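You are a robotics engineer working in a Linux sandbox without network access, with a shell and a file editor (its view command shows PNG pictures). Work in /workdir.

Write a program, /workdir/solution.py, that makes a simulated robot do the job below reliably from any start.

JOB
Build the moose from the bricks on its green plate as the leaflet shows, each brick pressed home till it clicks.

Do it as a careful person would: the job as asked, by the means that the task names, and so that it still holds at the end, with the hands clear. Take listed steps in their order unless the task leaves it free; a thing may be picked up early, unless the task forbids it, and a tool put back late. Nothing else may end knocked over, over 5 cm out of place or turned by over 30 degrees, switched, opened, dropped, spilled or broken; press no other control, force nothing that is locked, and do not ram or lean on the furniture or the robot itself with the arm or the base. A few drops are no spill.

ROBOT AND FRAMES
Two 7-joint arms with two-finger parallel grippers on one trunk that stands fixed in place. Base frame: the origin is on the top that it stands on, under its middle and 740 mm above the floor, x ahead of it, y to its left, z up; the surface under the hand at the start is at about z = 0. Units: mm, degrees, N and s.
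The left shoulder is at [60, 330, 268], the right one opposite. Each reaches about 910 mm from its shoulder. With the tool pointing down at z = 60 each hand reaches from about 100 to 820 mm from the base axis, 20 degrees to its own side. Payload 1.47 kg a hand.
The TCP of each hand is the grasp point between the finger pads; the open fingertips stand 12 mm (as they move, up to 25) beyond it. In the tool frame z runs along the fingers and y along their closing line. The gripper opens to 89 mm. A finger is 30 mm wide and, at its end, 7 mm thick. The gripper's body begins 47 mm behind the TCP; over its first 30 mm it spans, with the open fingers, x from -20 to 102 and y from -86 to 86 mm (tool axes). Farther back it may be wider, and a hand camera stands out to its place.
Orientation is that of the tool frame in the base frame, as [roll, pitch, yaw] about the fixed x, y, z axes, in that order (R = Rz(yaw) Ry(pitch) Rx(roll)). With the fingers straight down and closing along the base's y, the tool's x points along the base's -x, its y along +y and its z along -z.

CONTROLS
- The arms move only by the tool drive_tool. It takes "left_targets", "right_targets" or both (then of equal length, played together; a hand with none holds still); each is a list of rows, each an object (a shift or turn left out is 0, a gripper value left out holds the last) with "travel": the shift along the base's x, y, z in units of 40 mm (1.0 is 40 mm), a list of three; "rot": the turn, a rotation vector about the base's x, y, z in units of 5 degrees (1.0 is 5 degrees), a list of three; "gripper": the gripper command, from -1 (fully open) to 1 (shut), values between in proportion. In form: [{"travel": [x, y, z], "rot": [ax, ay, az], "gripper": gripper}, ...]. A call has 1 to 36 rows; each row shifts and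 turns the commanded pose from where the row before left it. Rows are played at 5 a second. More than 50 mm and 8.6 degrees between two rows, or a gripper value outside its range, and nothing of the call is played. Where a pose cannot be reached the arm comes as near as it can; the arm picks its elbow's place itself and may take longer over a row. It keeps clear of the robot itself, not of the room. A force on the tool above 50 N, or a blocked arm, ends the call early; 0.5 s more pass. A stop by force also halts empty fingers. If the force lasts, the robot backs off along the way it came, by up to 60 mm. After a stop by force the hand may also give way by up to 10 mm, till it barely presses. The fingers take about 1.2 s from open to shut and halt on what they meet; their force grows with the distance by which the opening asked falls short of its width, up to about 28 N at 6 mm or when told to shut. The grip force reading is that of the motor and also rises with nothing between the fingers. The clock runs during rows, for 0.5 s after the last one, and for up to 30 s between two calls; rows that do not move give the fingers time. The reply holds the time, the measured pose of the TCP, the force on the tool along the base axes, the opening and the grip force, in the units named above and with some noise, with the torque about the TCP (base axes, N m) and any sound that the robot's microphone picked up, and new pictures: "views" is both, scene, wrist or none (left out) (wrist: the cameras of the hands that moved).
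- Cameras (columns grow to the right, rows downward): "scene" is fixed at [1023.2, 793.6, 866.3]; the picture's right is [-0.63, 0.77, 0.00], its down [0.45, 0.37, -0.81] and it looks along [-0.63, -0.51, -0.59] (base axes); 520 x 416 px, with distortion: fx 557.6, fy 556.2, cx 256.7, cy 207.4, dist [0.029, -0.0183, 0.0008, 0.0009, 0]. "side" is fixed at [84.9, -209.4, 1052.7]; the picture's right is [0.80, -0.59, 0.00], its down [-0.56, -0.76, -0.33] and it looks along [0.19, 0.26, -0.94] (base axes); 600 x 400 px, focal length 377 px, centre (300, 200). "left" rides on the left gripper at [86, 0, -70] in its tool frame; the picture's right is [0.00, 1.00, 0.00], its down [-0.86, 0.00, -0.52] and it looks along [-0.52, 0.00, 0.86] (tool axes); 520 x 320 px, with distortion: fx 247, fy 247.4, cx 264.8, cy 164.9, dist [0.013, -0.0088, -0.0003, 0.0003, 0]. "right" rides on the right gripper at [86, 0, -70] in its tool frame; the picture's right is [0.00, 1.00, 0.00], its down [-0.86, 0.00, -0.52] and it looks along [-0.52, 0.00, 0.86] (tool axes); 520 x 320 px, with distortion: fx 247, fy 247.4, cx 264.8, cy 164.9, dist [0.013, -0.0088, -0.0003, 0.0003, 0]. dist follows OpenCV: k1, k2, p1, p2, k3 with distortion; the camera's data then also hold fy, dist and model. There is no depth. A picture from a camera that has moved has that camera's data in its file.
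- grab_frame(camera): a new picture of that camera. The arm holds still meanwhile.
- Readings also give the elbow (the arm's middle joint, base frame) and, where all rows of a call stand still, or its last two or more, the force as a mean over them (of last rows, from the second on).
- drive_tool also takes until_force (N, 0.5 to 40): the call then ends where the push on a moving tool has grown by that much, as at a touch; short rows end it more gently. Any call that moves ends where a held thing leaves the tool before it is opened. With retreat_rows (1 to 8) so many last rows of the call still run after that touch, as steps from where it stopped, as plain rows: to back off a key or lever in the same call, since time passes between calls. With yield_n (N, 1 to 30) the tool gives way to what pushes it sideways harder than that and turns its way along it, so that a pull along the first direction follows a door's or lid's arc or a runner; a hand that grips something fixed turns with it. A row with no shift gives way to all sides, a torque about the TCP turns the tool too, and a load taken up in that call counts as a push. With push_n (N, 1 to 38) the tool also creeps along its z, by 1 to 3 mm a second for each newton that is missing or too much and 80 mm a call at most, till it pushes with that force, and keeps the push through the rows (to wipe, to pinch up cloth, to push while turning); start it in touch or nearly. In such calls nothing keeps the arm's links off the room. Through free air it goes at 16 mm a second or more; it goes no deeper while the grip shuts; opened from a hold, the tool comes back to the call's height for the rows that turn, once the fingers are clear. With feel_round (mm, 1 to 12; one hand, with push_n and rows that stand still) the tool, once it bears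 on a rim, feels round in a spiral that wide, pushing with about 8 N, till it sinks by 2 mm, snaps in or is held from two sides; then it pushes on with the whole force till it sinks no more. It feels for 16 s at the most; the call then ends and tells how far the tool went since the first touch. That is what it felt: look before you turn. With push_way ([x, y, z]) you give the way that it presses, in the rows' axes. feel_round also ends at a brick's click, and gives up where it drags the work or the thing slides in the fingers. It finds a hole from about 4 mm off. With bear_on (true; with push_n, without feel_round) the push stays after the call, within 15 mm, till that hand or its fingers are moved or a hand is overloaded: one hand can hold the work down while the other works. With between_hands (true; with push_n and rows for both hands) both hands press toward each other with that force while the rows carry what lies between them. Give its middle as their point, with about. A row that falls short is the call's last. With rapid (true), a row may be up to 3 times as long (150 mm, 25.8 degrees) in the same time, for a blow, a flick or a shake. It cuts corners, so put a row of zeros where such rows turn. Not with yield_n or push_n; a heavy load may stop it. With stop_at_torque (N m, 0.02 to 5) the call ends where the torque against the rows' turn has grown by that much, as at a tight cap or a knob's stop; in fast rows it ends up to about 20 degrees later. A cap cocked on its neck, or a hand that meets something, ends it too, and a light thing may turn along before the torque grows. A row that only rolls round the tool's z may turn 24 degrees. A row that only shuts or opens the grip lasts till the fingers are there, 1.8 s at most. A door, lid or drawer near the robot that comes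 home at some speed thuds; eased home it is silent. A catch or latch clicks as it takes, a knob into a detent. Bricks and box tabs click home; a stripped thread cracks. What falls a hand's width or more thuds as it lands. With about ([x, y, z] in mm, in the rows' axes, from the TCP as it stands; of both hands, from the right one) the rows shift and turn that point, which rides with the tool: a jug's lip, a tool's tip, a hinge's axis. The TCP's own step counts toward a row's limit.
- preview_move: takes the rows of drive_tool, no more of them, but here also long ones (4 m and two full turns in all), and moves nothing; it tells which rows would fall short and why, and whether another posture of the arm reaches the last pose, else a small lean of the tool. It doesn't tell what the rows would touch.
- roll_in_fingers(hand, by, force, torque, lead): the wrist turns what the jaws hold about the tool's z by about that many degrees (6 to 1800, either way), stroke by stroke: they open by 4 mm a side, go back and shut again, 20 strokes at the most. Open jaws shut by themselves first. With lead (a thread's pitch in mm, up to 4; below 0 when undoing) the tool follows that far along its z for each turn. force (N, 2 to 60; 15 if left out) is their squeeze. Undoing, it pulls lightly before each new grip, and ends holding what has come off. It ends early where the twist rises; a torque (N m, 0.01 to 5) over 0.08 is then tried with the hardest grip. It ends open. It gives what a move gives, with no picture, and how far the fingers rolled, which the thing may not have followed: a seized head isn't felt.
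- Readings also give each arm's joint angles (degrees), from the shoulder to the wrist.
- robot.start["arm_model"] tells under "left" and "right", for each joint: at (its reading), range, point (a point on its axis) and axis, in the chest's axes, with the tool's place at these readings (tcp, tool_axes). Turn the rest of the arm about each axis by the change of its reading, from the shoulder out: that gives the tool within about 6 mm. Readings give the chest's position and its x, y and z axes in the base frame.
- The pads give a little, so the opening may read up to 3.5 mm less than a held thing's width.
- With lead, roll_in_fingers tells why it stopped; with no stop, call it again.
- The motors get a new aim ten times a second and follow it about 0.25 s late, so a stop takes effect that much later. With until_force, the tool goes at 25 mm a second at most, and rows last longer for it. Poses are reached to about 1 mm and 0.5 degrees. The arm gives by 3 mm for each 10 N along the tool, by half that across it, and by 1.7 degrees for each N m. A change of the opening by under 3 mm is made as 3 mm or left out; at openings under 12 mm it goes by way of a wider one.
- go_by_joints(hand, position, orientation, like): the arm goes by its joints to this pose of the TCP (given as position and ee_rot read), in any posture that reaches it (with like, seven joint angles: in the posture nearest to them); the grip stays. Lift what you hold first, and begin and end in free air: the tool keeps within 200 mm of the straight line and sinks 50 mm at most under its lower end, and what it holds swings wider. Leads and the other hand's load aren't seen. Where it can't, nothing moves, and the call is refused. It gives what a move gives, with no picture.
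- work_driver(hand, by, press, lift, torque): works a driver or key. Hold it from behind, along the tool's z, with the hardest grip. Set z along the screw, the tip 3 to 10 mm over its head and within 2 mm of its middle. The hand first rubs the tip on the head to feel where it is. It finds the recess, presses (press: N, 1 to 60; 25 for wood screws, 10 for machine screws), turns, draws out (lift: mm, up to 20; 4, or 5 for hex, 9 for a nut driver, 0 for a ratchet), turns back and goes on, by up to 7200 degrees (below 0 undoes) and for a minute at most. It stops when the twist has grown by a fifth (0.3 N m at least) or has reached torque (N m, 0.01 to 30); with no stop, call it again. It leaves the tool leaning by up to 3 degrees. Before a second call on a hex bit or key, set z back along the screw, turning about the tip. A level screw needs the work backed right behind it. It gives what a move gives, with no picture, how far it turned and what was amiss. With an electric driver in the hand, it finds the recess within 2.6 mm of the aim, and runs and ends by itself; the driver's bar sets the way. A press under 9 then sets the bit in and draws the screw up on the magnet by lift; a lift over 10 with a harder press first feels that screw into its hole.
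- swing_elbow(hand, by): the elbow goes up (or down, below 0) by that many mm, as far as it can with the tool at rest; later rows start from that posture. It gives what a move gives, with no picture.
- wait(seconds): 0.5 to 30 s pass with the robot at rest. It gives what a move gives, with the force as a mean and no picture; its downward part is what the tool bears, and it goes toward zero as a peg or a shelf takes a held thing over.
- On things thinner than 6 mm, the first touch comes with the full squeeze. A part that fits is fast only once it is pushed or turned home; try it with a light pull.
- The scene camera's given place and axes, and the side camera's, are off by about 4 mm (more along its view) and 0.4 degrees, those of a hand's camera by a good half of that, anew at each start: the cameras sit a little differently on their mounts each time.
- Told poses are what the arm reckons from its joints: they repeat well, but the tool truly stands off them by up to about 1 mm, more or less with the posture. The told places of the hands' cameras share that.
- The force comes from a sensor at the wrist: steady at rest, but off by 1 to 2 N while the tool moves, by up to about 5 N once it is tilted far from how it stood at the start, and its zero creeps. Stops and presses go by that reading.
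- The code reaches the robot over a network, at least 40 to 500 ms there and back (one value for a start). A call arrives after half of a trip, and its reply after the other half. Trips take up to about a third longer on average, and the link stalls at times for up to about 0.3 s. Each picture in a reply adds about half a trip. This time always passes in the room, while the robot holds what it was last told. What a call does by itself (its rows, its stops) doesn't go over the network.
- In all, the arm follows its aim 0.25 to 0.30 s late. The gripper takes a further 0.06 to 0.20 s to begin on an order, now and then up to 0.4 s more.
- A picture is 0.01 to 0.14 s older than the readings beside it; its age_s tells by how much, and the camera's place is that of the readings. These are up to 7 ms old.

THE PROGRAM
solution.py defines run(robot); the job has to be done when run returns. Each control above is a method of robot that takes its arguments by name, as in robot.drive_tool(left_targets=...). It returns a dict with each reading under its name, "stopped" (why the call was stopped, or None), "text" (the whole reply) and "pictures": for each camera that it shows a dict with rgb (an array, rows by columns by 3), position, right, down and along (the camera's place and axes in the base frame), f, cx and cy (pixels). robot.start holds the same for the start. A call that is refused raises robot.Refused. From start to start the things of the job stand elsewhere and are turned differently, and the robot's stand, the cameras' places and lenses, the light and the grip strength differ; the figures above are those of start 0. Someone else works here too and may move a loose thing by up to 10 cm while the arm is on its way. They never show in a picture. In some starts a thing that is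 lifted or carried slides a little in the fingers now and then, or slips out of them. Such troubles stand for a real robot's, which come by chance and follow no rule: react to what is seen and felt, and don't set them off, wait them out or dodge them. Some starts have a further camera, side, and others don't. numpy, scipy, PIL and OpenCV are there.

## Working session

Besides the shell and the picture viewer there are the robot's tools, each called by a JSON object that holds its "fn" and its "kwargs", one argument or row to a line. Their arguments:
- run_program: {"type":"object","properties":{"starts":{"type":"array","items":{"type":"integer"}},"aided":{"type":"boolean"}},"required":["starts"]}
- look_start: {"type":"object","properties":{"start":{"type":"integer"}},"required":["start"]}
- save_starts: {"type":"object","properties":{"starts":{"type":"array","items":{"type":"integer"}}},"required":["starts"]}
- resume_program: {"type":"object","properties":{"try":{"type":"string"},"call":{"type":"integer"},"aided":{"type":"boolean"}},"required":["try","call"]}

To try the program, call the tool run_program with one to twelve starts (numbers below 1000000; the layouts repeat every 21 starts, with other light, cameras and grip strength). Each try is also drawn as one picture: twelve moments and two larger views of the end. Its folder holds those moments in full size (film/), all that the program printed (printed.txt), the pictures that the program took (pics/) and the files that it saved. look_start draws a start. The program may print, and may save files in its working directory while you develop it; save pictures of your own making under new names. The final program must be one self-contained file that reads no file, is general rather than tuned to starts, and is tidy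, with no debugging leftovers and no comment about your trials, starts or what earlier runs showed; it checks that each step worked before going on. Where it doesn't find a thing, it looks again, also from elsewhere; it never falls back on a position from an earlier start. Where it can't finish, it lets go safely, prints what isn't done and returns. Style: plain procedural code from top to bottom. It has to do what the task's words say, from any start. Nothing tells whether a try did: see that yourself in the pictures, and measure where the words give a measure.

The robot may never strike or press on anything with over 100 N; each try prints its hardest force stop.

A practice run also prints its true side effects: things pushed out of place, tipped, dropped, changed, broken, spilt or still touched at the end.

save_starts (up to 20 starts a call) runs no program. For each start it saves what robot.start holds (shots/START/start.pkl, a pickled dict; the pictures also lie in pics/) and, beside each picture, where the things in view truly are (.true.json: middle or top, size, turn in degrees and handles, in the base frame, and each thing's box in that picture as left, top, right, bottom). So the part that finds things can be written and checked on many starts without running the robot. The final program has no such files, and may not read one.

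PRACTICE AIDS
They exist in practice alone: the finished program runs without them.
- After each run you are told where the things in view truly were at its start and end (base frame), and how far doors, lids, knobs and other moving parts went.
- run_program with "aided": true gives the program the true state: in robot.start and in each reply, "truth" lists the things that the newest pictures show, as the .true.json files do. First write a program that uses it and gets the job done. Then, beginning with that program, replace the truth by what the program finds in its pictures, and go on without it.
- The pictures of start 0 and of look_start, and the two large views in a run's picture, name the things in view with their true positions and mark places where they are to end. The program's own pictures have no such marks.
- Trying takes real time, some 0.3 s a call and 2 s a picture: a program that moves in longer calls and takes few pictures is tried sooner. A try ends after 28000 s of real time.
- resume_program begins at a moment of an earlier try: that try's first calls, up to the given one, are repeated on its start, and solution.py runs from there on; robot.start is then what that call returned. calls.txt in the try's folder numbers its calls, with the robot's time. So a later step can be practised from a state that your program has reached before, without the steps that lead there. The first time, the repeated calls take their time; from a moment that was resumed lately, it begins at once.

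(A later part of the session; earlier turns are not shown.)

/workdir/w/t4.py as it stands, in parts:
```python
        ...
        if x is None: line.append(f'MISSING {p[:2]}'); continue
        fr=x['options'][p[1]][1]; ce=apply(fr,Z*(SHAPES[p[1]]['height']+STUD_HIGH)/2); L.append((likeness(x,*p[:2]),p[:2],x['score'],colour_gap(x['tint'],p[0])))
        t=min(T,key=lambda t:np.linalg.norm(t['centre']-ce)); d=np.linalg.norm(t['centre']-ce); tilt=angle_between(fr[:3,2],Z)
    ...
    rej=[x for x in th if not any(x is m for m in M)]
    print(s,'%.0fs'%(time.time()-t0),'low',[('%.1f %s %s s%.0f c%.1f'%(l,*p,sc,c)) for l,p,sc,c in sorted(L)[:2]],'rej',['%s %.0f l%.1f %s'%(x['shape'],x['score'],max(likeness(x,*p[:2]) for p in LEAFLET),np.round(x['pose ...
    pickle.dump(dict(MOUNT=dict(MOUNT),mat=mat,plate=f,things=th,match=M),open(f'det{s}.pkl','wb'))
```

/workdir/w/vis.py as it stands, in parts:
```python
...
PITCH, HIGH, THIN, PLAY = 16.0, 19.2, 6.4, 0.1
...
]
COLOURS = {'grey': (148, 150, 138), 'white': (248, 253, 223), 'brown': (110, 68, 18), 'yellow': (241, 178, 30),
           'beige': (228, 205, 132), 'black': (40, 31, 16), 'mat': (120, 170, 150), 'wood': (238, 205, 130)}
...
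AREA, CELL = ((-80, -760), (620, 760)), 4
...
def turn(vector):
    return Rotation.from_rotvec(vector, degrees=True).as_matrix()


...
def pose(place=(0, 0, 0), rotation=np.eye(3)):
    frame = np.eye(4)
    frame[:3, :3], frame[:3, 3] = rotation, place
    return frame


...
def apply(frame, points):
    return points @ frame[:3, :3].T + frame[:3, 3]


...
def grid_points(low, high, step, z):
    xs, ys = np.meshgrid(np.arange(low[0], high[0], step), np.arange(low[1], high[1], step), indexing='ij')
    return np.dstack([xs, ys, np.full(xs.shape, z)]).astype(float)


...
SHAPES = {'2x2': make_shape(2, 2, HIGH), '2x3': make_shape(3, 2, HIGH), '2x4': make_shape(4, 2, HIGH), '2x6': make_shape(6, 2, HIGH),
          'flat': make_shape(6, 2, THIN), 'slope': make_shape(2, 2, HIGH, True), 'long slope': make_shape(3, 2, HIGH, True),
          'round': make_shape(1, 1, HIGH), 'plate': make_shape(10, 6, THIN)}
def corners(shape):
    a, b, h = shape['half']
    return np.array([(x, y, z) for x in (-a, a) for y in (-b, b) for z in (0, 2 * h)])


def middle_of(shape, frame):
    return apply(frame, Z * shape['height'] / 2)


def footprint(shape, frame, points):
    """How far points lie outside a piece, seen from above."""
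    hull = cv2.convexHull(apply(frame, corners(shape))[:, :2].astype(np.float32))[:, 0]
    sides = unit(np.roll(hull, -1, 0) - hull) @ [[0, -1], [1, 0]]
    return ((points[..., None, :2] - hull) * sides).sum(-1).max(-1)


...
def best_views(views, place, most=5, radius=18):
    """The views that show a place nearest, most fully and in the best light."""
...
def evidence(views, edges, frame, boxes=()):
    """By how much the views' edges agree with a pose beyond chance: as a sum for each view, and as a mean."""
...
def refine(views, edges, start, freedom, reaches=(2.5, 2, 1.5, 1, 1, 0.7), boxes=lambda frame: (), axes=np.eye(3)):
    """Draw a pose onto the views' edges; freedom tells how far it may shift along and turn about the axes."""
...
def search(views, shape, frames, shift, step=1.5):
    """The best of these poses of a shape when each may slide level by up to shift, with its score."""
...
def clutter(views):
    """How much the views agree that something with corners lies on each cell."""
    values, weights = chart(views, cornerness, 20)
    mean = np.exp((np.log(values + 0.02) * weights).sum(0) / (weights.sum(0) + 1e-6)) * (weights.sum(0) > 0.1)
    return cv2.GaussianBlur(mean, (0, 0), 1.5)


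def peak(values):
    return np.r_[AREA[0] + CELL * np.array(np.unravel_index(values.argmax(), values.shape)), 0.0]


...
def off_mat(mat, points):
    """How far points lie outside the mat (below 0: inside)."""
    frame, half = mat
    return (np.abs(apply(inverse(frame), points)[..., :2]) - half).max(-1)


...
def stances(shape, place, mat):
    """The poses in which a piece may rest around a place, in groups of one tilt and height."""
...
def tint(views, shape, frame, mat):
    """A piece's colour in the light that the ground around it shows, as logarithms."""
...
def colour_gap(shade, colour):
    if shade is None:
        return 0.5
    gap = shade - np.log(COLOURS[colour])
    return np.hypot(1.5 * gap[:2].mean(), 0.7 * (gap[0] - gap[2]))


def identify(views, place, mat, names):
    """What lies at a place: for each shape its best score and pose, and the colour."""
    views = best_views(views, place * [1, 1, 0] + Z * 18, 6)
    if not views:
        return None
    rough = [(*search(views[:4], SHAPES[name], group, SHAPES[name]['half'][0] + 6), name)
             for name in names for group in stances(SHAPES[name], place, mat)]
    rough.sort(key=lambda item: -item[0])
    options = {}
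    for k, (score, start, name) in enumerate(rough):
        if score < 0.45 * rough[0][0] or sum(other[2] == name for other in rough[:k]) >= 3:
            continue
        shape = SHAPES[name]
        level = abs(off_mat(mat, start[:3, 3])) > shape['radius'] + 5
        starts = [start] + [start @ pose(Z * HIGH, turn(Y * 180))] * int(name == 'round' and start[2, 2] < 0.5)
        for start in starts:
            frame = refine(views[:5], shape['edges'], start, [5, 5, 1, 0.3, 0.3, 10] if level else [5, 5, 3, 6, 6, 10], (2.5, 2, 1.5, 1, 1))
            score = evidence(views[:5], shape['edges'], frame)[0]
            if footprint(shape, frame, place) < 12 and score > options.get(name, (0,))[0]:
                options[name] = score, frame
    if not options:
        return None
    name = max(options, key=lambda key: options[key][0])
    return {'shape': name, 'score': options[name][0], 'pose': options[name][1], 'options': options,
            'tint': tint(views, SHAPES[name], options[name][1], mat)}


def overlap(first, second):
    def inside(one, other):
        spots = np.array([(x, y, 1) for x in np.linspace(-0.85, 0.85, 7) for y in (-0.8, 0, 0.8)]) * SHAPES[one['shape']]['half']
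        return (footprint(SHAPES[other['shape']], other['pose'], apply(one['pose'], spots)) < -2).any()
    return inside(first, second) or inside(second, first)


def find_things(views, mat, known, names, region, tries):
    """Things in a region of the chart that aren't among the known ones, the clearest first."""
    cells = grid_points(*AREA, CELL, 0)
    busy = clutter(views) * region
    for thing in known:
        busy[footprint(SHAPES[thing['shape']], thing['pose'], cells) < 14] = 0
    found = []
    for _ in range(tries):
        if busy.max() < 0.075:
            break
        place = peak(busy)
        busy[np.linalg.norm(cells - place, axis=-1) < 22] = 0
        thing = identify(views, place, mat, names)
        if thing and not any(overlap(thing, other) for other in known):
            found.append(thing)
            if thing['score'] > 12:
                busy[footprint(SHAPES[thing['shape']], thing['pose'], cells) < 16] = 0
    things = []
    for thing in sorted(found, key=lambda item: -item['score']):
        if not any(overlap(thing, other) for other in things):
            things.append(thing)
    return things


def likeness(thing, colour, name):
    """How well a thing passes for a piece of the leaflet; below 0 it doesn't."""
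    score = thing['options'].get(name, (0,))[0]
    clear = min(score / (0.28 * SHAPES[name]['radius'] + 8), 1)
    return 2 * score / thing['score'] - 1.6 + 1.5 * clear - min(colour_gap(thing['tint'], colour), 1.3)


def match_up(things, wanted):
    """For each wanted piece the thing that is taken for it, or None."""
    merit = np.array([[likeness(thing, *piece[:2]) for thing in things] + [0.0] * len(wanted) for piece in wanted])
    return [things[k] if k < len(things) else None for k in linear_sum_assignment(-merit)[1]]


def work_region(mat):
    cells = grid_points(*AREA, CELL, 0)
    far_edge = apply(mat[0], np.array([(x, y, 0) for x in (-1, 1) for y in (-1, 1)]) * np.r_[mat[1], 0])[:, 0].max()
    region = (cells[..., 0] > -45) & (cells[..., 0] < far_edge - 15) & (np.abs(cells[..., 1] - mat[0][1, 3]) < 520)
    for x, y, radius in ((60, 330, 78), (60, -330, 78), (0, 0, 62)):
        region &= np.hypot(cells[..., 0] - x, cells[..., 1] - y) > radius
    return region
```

View /workdir/w/a.png

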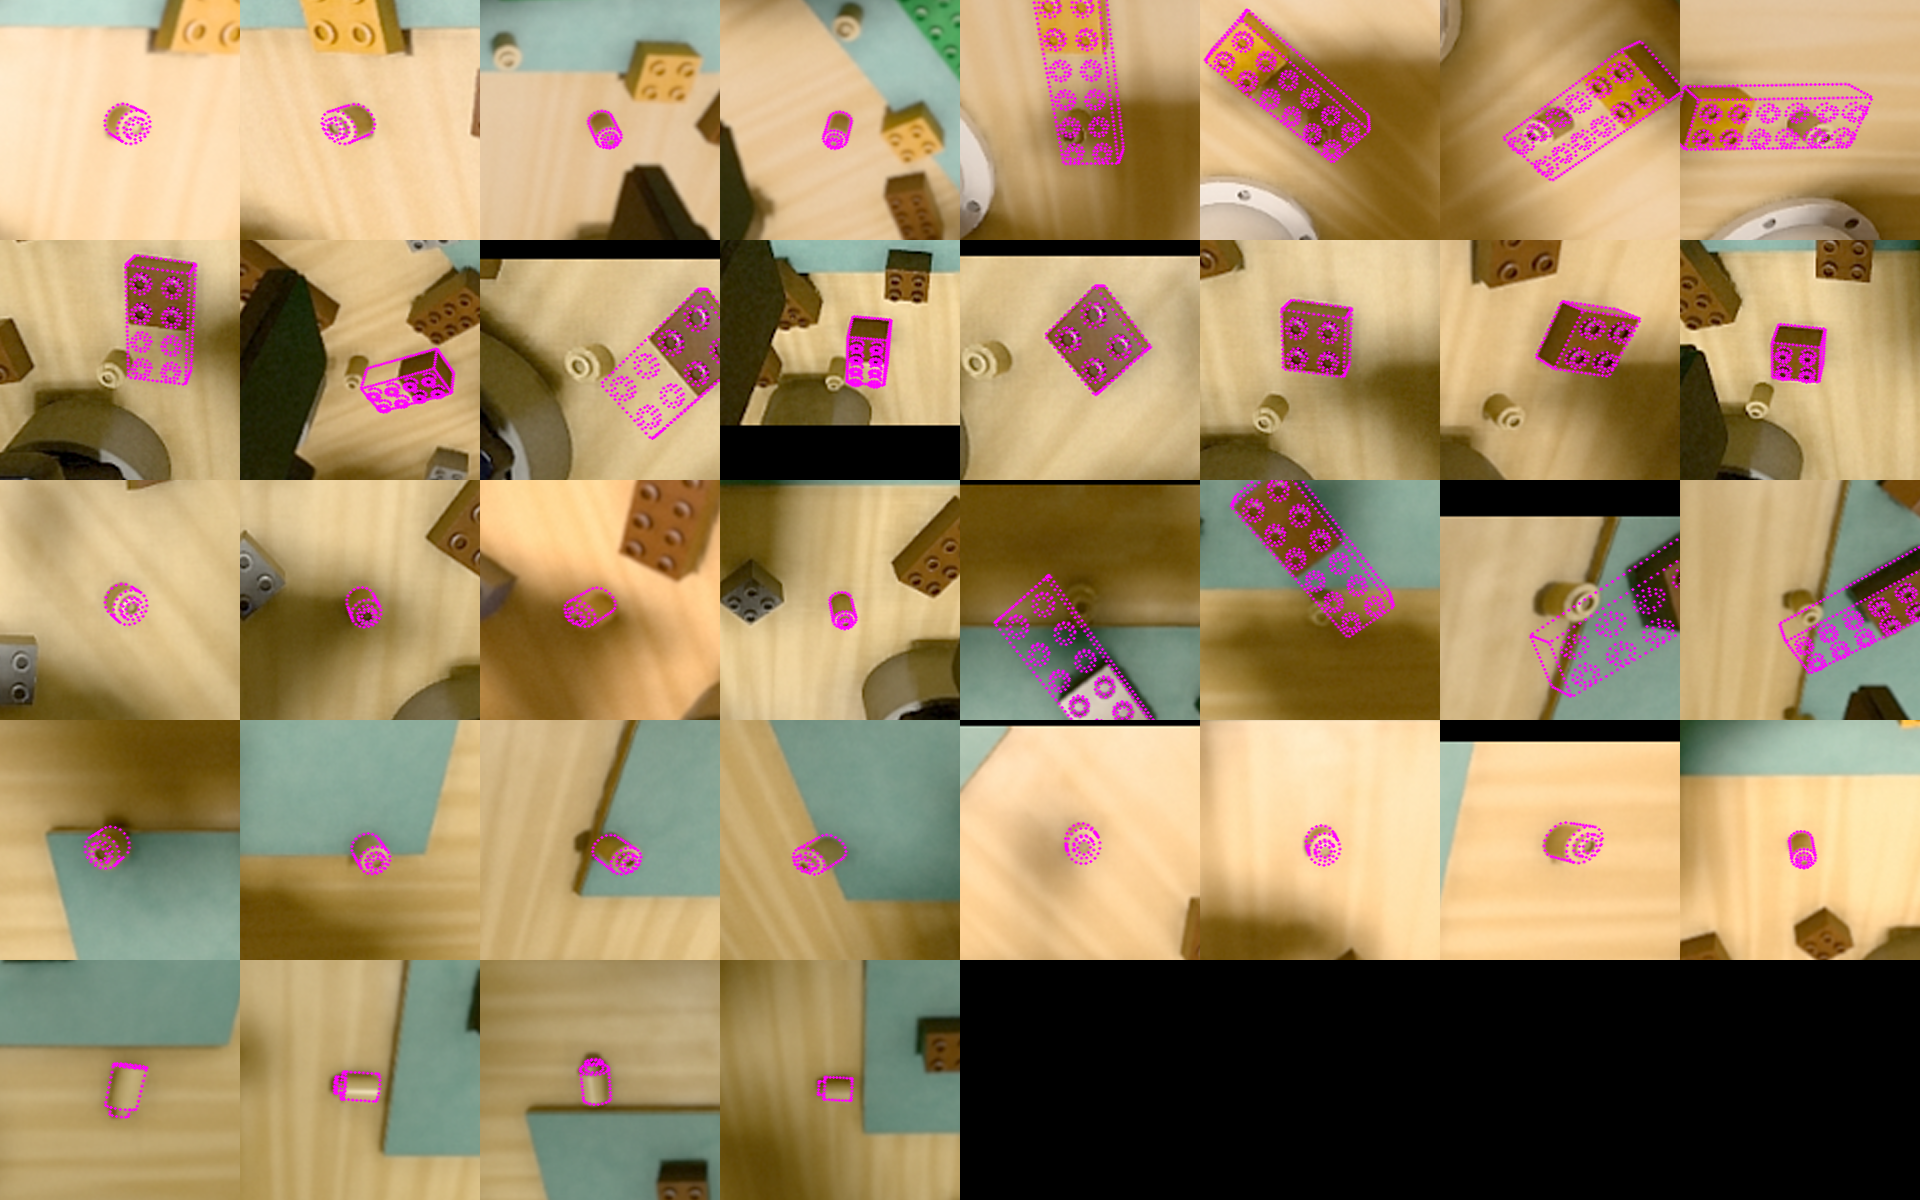

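```bash
cd /workdir/w; python3 - <<'E'
s=open('vis.py').read()
old=s[s.index("def identify("):s.index("def overlap(")]
new='''def guesses(views, place, mat, names):
    """Shapes and poses that might explain what lies at a place."""
    views = best_views(views, place * [1, 1, 0] + Z * 18)
    if not views:
        return []
    rough = [(*search(views[:4], SHAPES[name], group, SHAPES[name]['half'][0] + 6), name)
             for name in names for group in stances(SHAPES[name], place, mat)]
    rough.sort(key=lambda item: -item[0])
    found = []
    for k, (score, start, name) in enumerate(rough):
        if score < 0.45 * rough[0][0] * (name != 'round') or sum(other[2] == name for other in rough[:k]) >= 3:
            continue
        shape = SHAPES[name]
        level = abs(off_mat(mat, start[:3, 3])) > shape['radius'] + 5
        for start in [start] + [start @ pose(Z * HIGH, turn(Y * 180))] * int(name == 'round' and start[2, 2] < 0.5):
            frame = refine(views, shape['edges'], start, [5, 5, 1, 0.3, 0.3, 10] if level else [5, 5, 3, 6, 6, 10], (2.5, 2, 1.5, 1, 1))
            score, mean = evidence(views, shape['edges'], frame)
            if mean > 0.06 and clear_of_stand(apply(frame, corners(shape) * 0.7)).all():
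                found.append({'shape': name, 'pose': frame, 'score': score, 'mean': mean})
    return found


def clear_of_stand(points):
    """Whether points lie ahead of the table's rear edge and beside the feet of the arms and the trunk."""
    x, y = points[..., 0], np.abs(points[..., 1])
    return (x > -50) & (np.hypot(x - 60, y - 330) > 62) & (np.hypot(x, y) > 50) & ((x > 60) | (np.abs(y - 330) > 45))


def settle(pool, known):
    """The best guesses that don't overlap, each with the other shapes that it might have."""
    things = []
    for guess in sorted(pool, key=lambda item: -item['score']):
        if any(overlap(guess, other) for other in known):
            continue
        rivals = [thing for thing in things if overlap(guess, thing)]
        if not rivals:
            things.append(dict(guess, options={guess['shape']: guess}))
        elif len(rivals) == 1:
            rivals[0]['options'].setdefault(guess['shape'], guess)
    return things


'''
s=s.replace(old,new)
old=s[s.index("def find_things("):s.index("def match_up(")]
new='''def find_things(views, mat, known, names, region, tries):
    """Things in a region of the chart that aren't among the known ones, the clearest first."""
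    cells = grid_points(*AREA, CELL, 0)
    busy = clutter(views) * region
    pool, things = [], []
    for _ in range(tries):
        for thing in known + [thing for thing in things if thing['mean'] > 0.2]:
            busy[footprint(SHAPES[thing['shape']], thing['pose'], cells) < 15] = 0
        if busy.max() < 0.08:
            break
        place = peak(busy)
        busy[np.linalg.norm(cells - place, axis=-1) < 22] = 0
        pool += guesses(views, place, mat, names)
        things = settle(pool, known)
    for thing in things:
        shape = SHAPES[thing['shape']]
        thing['tint'] = tint(best_views(views, middle_of(shape, thing['pose']), 7), shape, thing['pose'], mat)
    return things


def likeness(thing, colour, name):
    """How well a thing passes for a piece of the leaflet; below 0 it doesn't."""
    if name not in thing['options']:
        return -1
    option = thing['options'][name]
    return 2 * option['score'] / thing['score'] - 1.9 + 1.8 * min(option['mean'] / 0.25, 1) - min(colour_gap(thing['tint'], colour), 1.2)


'''
s=s.replace(old,new)
s=s.replace('''def overlap(first, second):
''','''def overlap(first, second):
    if np.linalg.norm(first['pose'][:2, 3] - second['pose'][:2, 3]) > SHAPES[first['shape']]['radius'] + SHAPES[second['shape']]['radius'] + 20:
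        return False

''')
old=s[s.index("    region = (cells"):]
s=s.replace(old,'''    region = (cells[..., 0] < far_edge - 15) & (np.abs(cells[..., 1] - mat[0][1, 3]) < 520)
    return region & (cv2.erode(clear_of_stand(cells).astype(np.uint8), np.ones((7, 7))) > 0)
''')
s=s.replace("    return np.hypot(1.5 * gap[:2].mean(), 0.7 * (gap[0] - gap[2]))","    return np.hypot(1.5 * gap[:2].mean(), 0.6 * (gap[0] - gap[2]))").replace("'yellow': (241, 178, 30)","'yellow': (236, 170, 22)")
open('vis.py','w').write(s)
s=open('t4.py').read()
s=s.replace("x['options'][p[1]][1]","x['options'][p[1]]['pose']").replace("x['score'],colour_gap","x['mean']*100,colour_gap").replace("'%s %.0f l%.1f %s'%(x['shape'],x['score']","'%s %.2f l%.1f %s'%(x['shape'],x['mean']")
open('t4.py','w').write(s)
E
export OMP_NUM_THREADS=1 OPENBLAS_NUM_THREADS=1; python3 t4.py 0 2 4 6 8 10 12 14 16 18 20 > o0.txt & python3 t4.py 1 3 5 7 9 11 13 15 17 19 > o1.txt; wait; cat o0.txt o1.txt
```

```text
0 40s low ['1.3 yellow 2x2 s35 c0.6', '1.4 black long slope s43 c0.5'] rej ['flat 0.07 l0.6 [356. 489.]'] 
2 38s low ['1.2 yellow 2x2 s48 c0.7', '1.5 brown slope s48 c0.4'] rej [] 
4 43s low ['0.6 beige round s13 c0.4', '1.3 black long slope s46 c0.6'] rej ['round 0.07 l-0.2 [207. 459.]'] slope[380, 475, 18] t12 s31 [-0.   0.2]; round[246, 480, 8] t90 s6 [0.1 1. ]
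6 37s low ['0.7 brown slope s11 c0.2', '1.4 black long slope s38 c0.5'] rej [] 
8 35s low ['1.3 beige round s20 c0.2', '1.5 brown 2x2 s23 c0.3'] rej ['flat 0.07 l0.5 [471. 425.]', 'round 0.07 l0.1 [54. 30.]'] 
10 47s low ['1.2 yellow 2x2 s46 c0.7', '1.4 brown 2x2 s26 c0.3'] rej ['round 0.15 l0.7 [53. 31.]'] second 2x2/slope
12 48s low ['1.5 brown slope s30 c0.4', '1.5 yellow 2x2 s50 c0.4'] rej ['round 0.07 l0.1 [54. 31.]'] BAD ('grey', '2x2')/grey 2x2 [-0.1  1.5 -3.9] tilt 15/15
14 48s low ['1.6 white 2x2 s46 c0.3', '1.6 brown 2x6 s44 c0.3'] rej [] 
16 50s low ['1.3 black long slope s23 c0.4', '1.3 brown 2x6 s21 c0.3'] rej ['flat 0.08 l0.6 [ 214. -659.]'] BAD ('brown', '2x6')/brown 2x6 [-1.7 -1.   3.3] tilt 0/0; BAD ('brown', 'slope')/brown slope [0.1 0.1 4.2] tilt 0/0; slope[358, 226, 21] t23 s22 [-0.1  0.4]
18 50s low ['1.3 yellow 2x2 s48 c0.6', '1.4 black long slope s41 c0.5'] rej ['round 0.06 l-0.2 [ 208. -500.]'] 
20 47s low ['1.0 brown 2x4 s34 c0.2', '1.4 brown 2x6 s22 c0.3'] rej ['round 0.08 l0.6 [319. 449.]', 'round 0.07 l-0.2 [ 200. -419.]'] BAD ('brown', '2x6')/brown 2x4 [ 3.4 15.3  0.3] tilt 1/0; second 2x4/2x6; BAD ('brown', '2x4')/brown 2x6 [  0.8 -15.7   0.1] tilt 1/0
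1 42s low ['1.3 brown 2x4 s22 c0.4', '1.4 brown slope s38 c0.5'] rej ['2x6 0.09 l-0.2 [ 137. -338.]', 'round 0.07 l0.1 [61. 27.]'] round[126, 47, 8] t90 s12 [-1.  -0.1]
3 38s low ['1.3 brown slope s35 c0.6', '1.4 yellow 2x2 s47 c0.5'] rej [] BAD ('brown', '2x2')/brown 2x2 [-1.5  1.2  0.1] tilt 13/17
5 31s low ['1.4 yellow 2x2 s54 c0.5', '1.6 white 2x2 s48 c0.3'] rej ['round 0.07 l-0.0 [418. 351.]'] 
7 35s low ['1.5 brown 2x4 s24 c0.3', '1.6 yellow 2x2 s37 c0.3'] rej ['round 0.06 l-0.2 [208. 459.]'] 
9 38s low ['1.5 brown slope s47 c0.4', '1.6 black long slope s38 c0.3'] rej ['round 0.09 l-0.1 [ 389. -491.]'] 
11 54s low ['1.3 beige slope s23 c0.4', '1.4 black long slope s43 c0.5'] rej ['long slope 0.07 l-0.6 [ 180. -434.]'] slope[334, 424, 17] t22 s29 [-0.1  0.4]
13 44s low ['1.4 brown slope s46 c0.5', '1.6 brown 2x4 s50 c0.3'] rej [] 
15 42s low ['1.4 black long slope s40 c0.5', '1.6 yellow 2x2 s50 c0.3'] rej ['flat 0.09 l-0.1 [154. -55.]', 'long slope 0.06 l-0.7 [ 87. -22.]'] 
17 43s low ['1.2 yellow 2x2 s54 c0.7', '1.4 white 2x2 s41 c0.5'] rej ['round 0.07 l0.6 [198. 346.]'] BAD ('brown', '2x4')/brown 2x4 [-0.6  0.7 -3.6] tilt 0/0
19 44s low ['1.6 yellow 2x2 s47 c0.3', '1.6 brown 2x6 s41 c0.3'] rej [] 
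```

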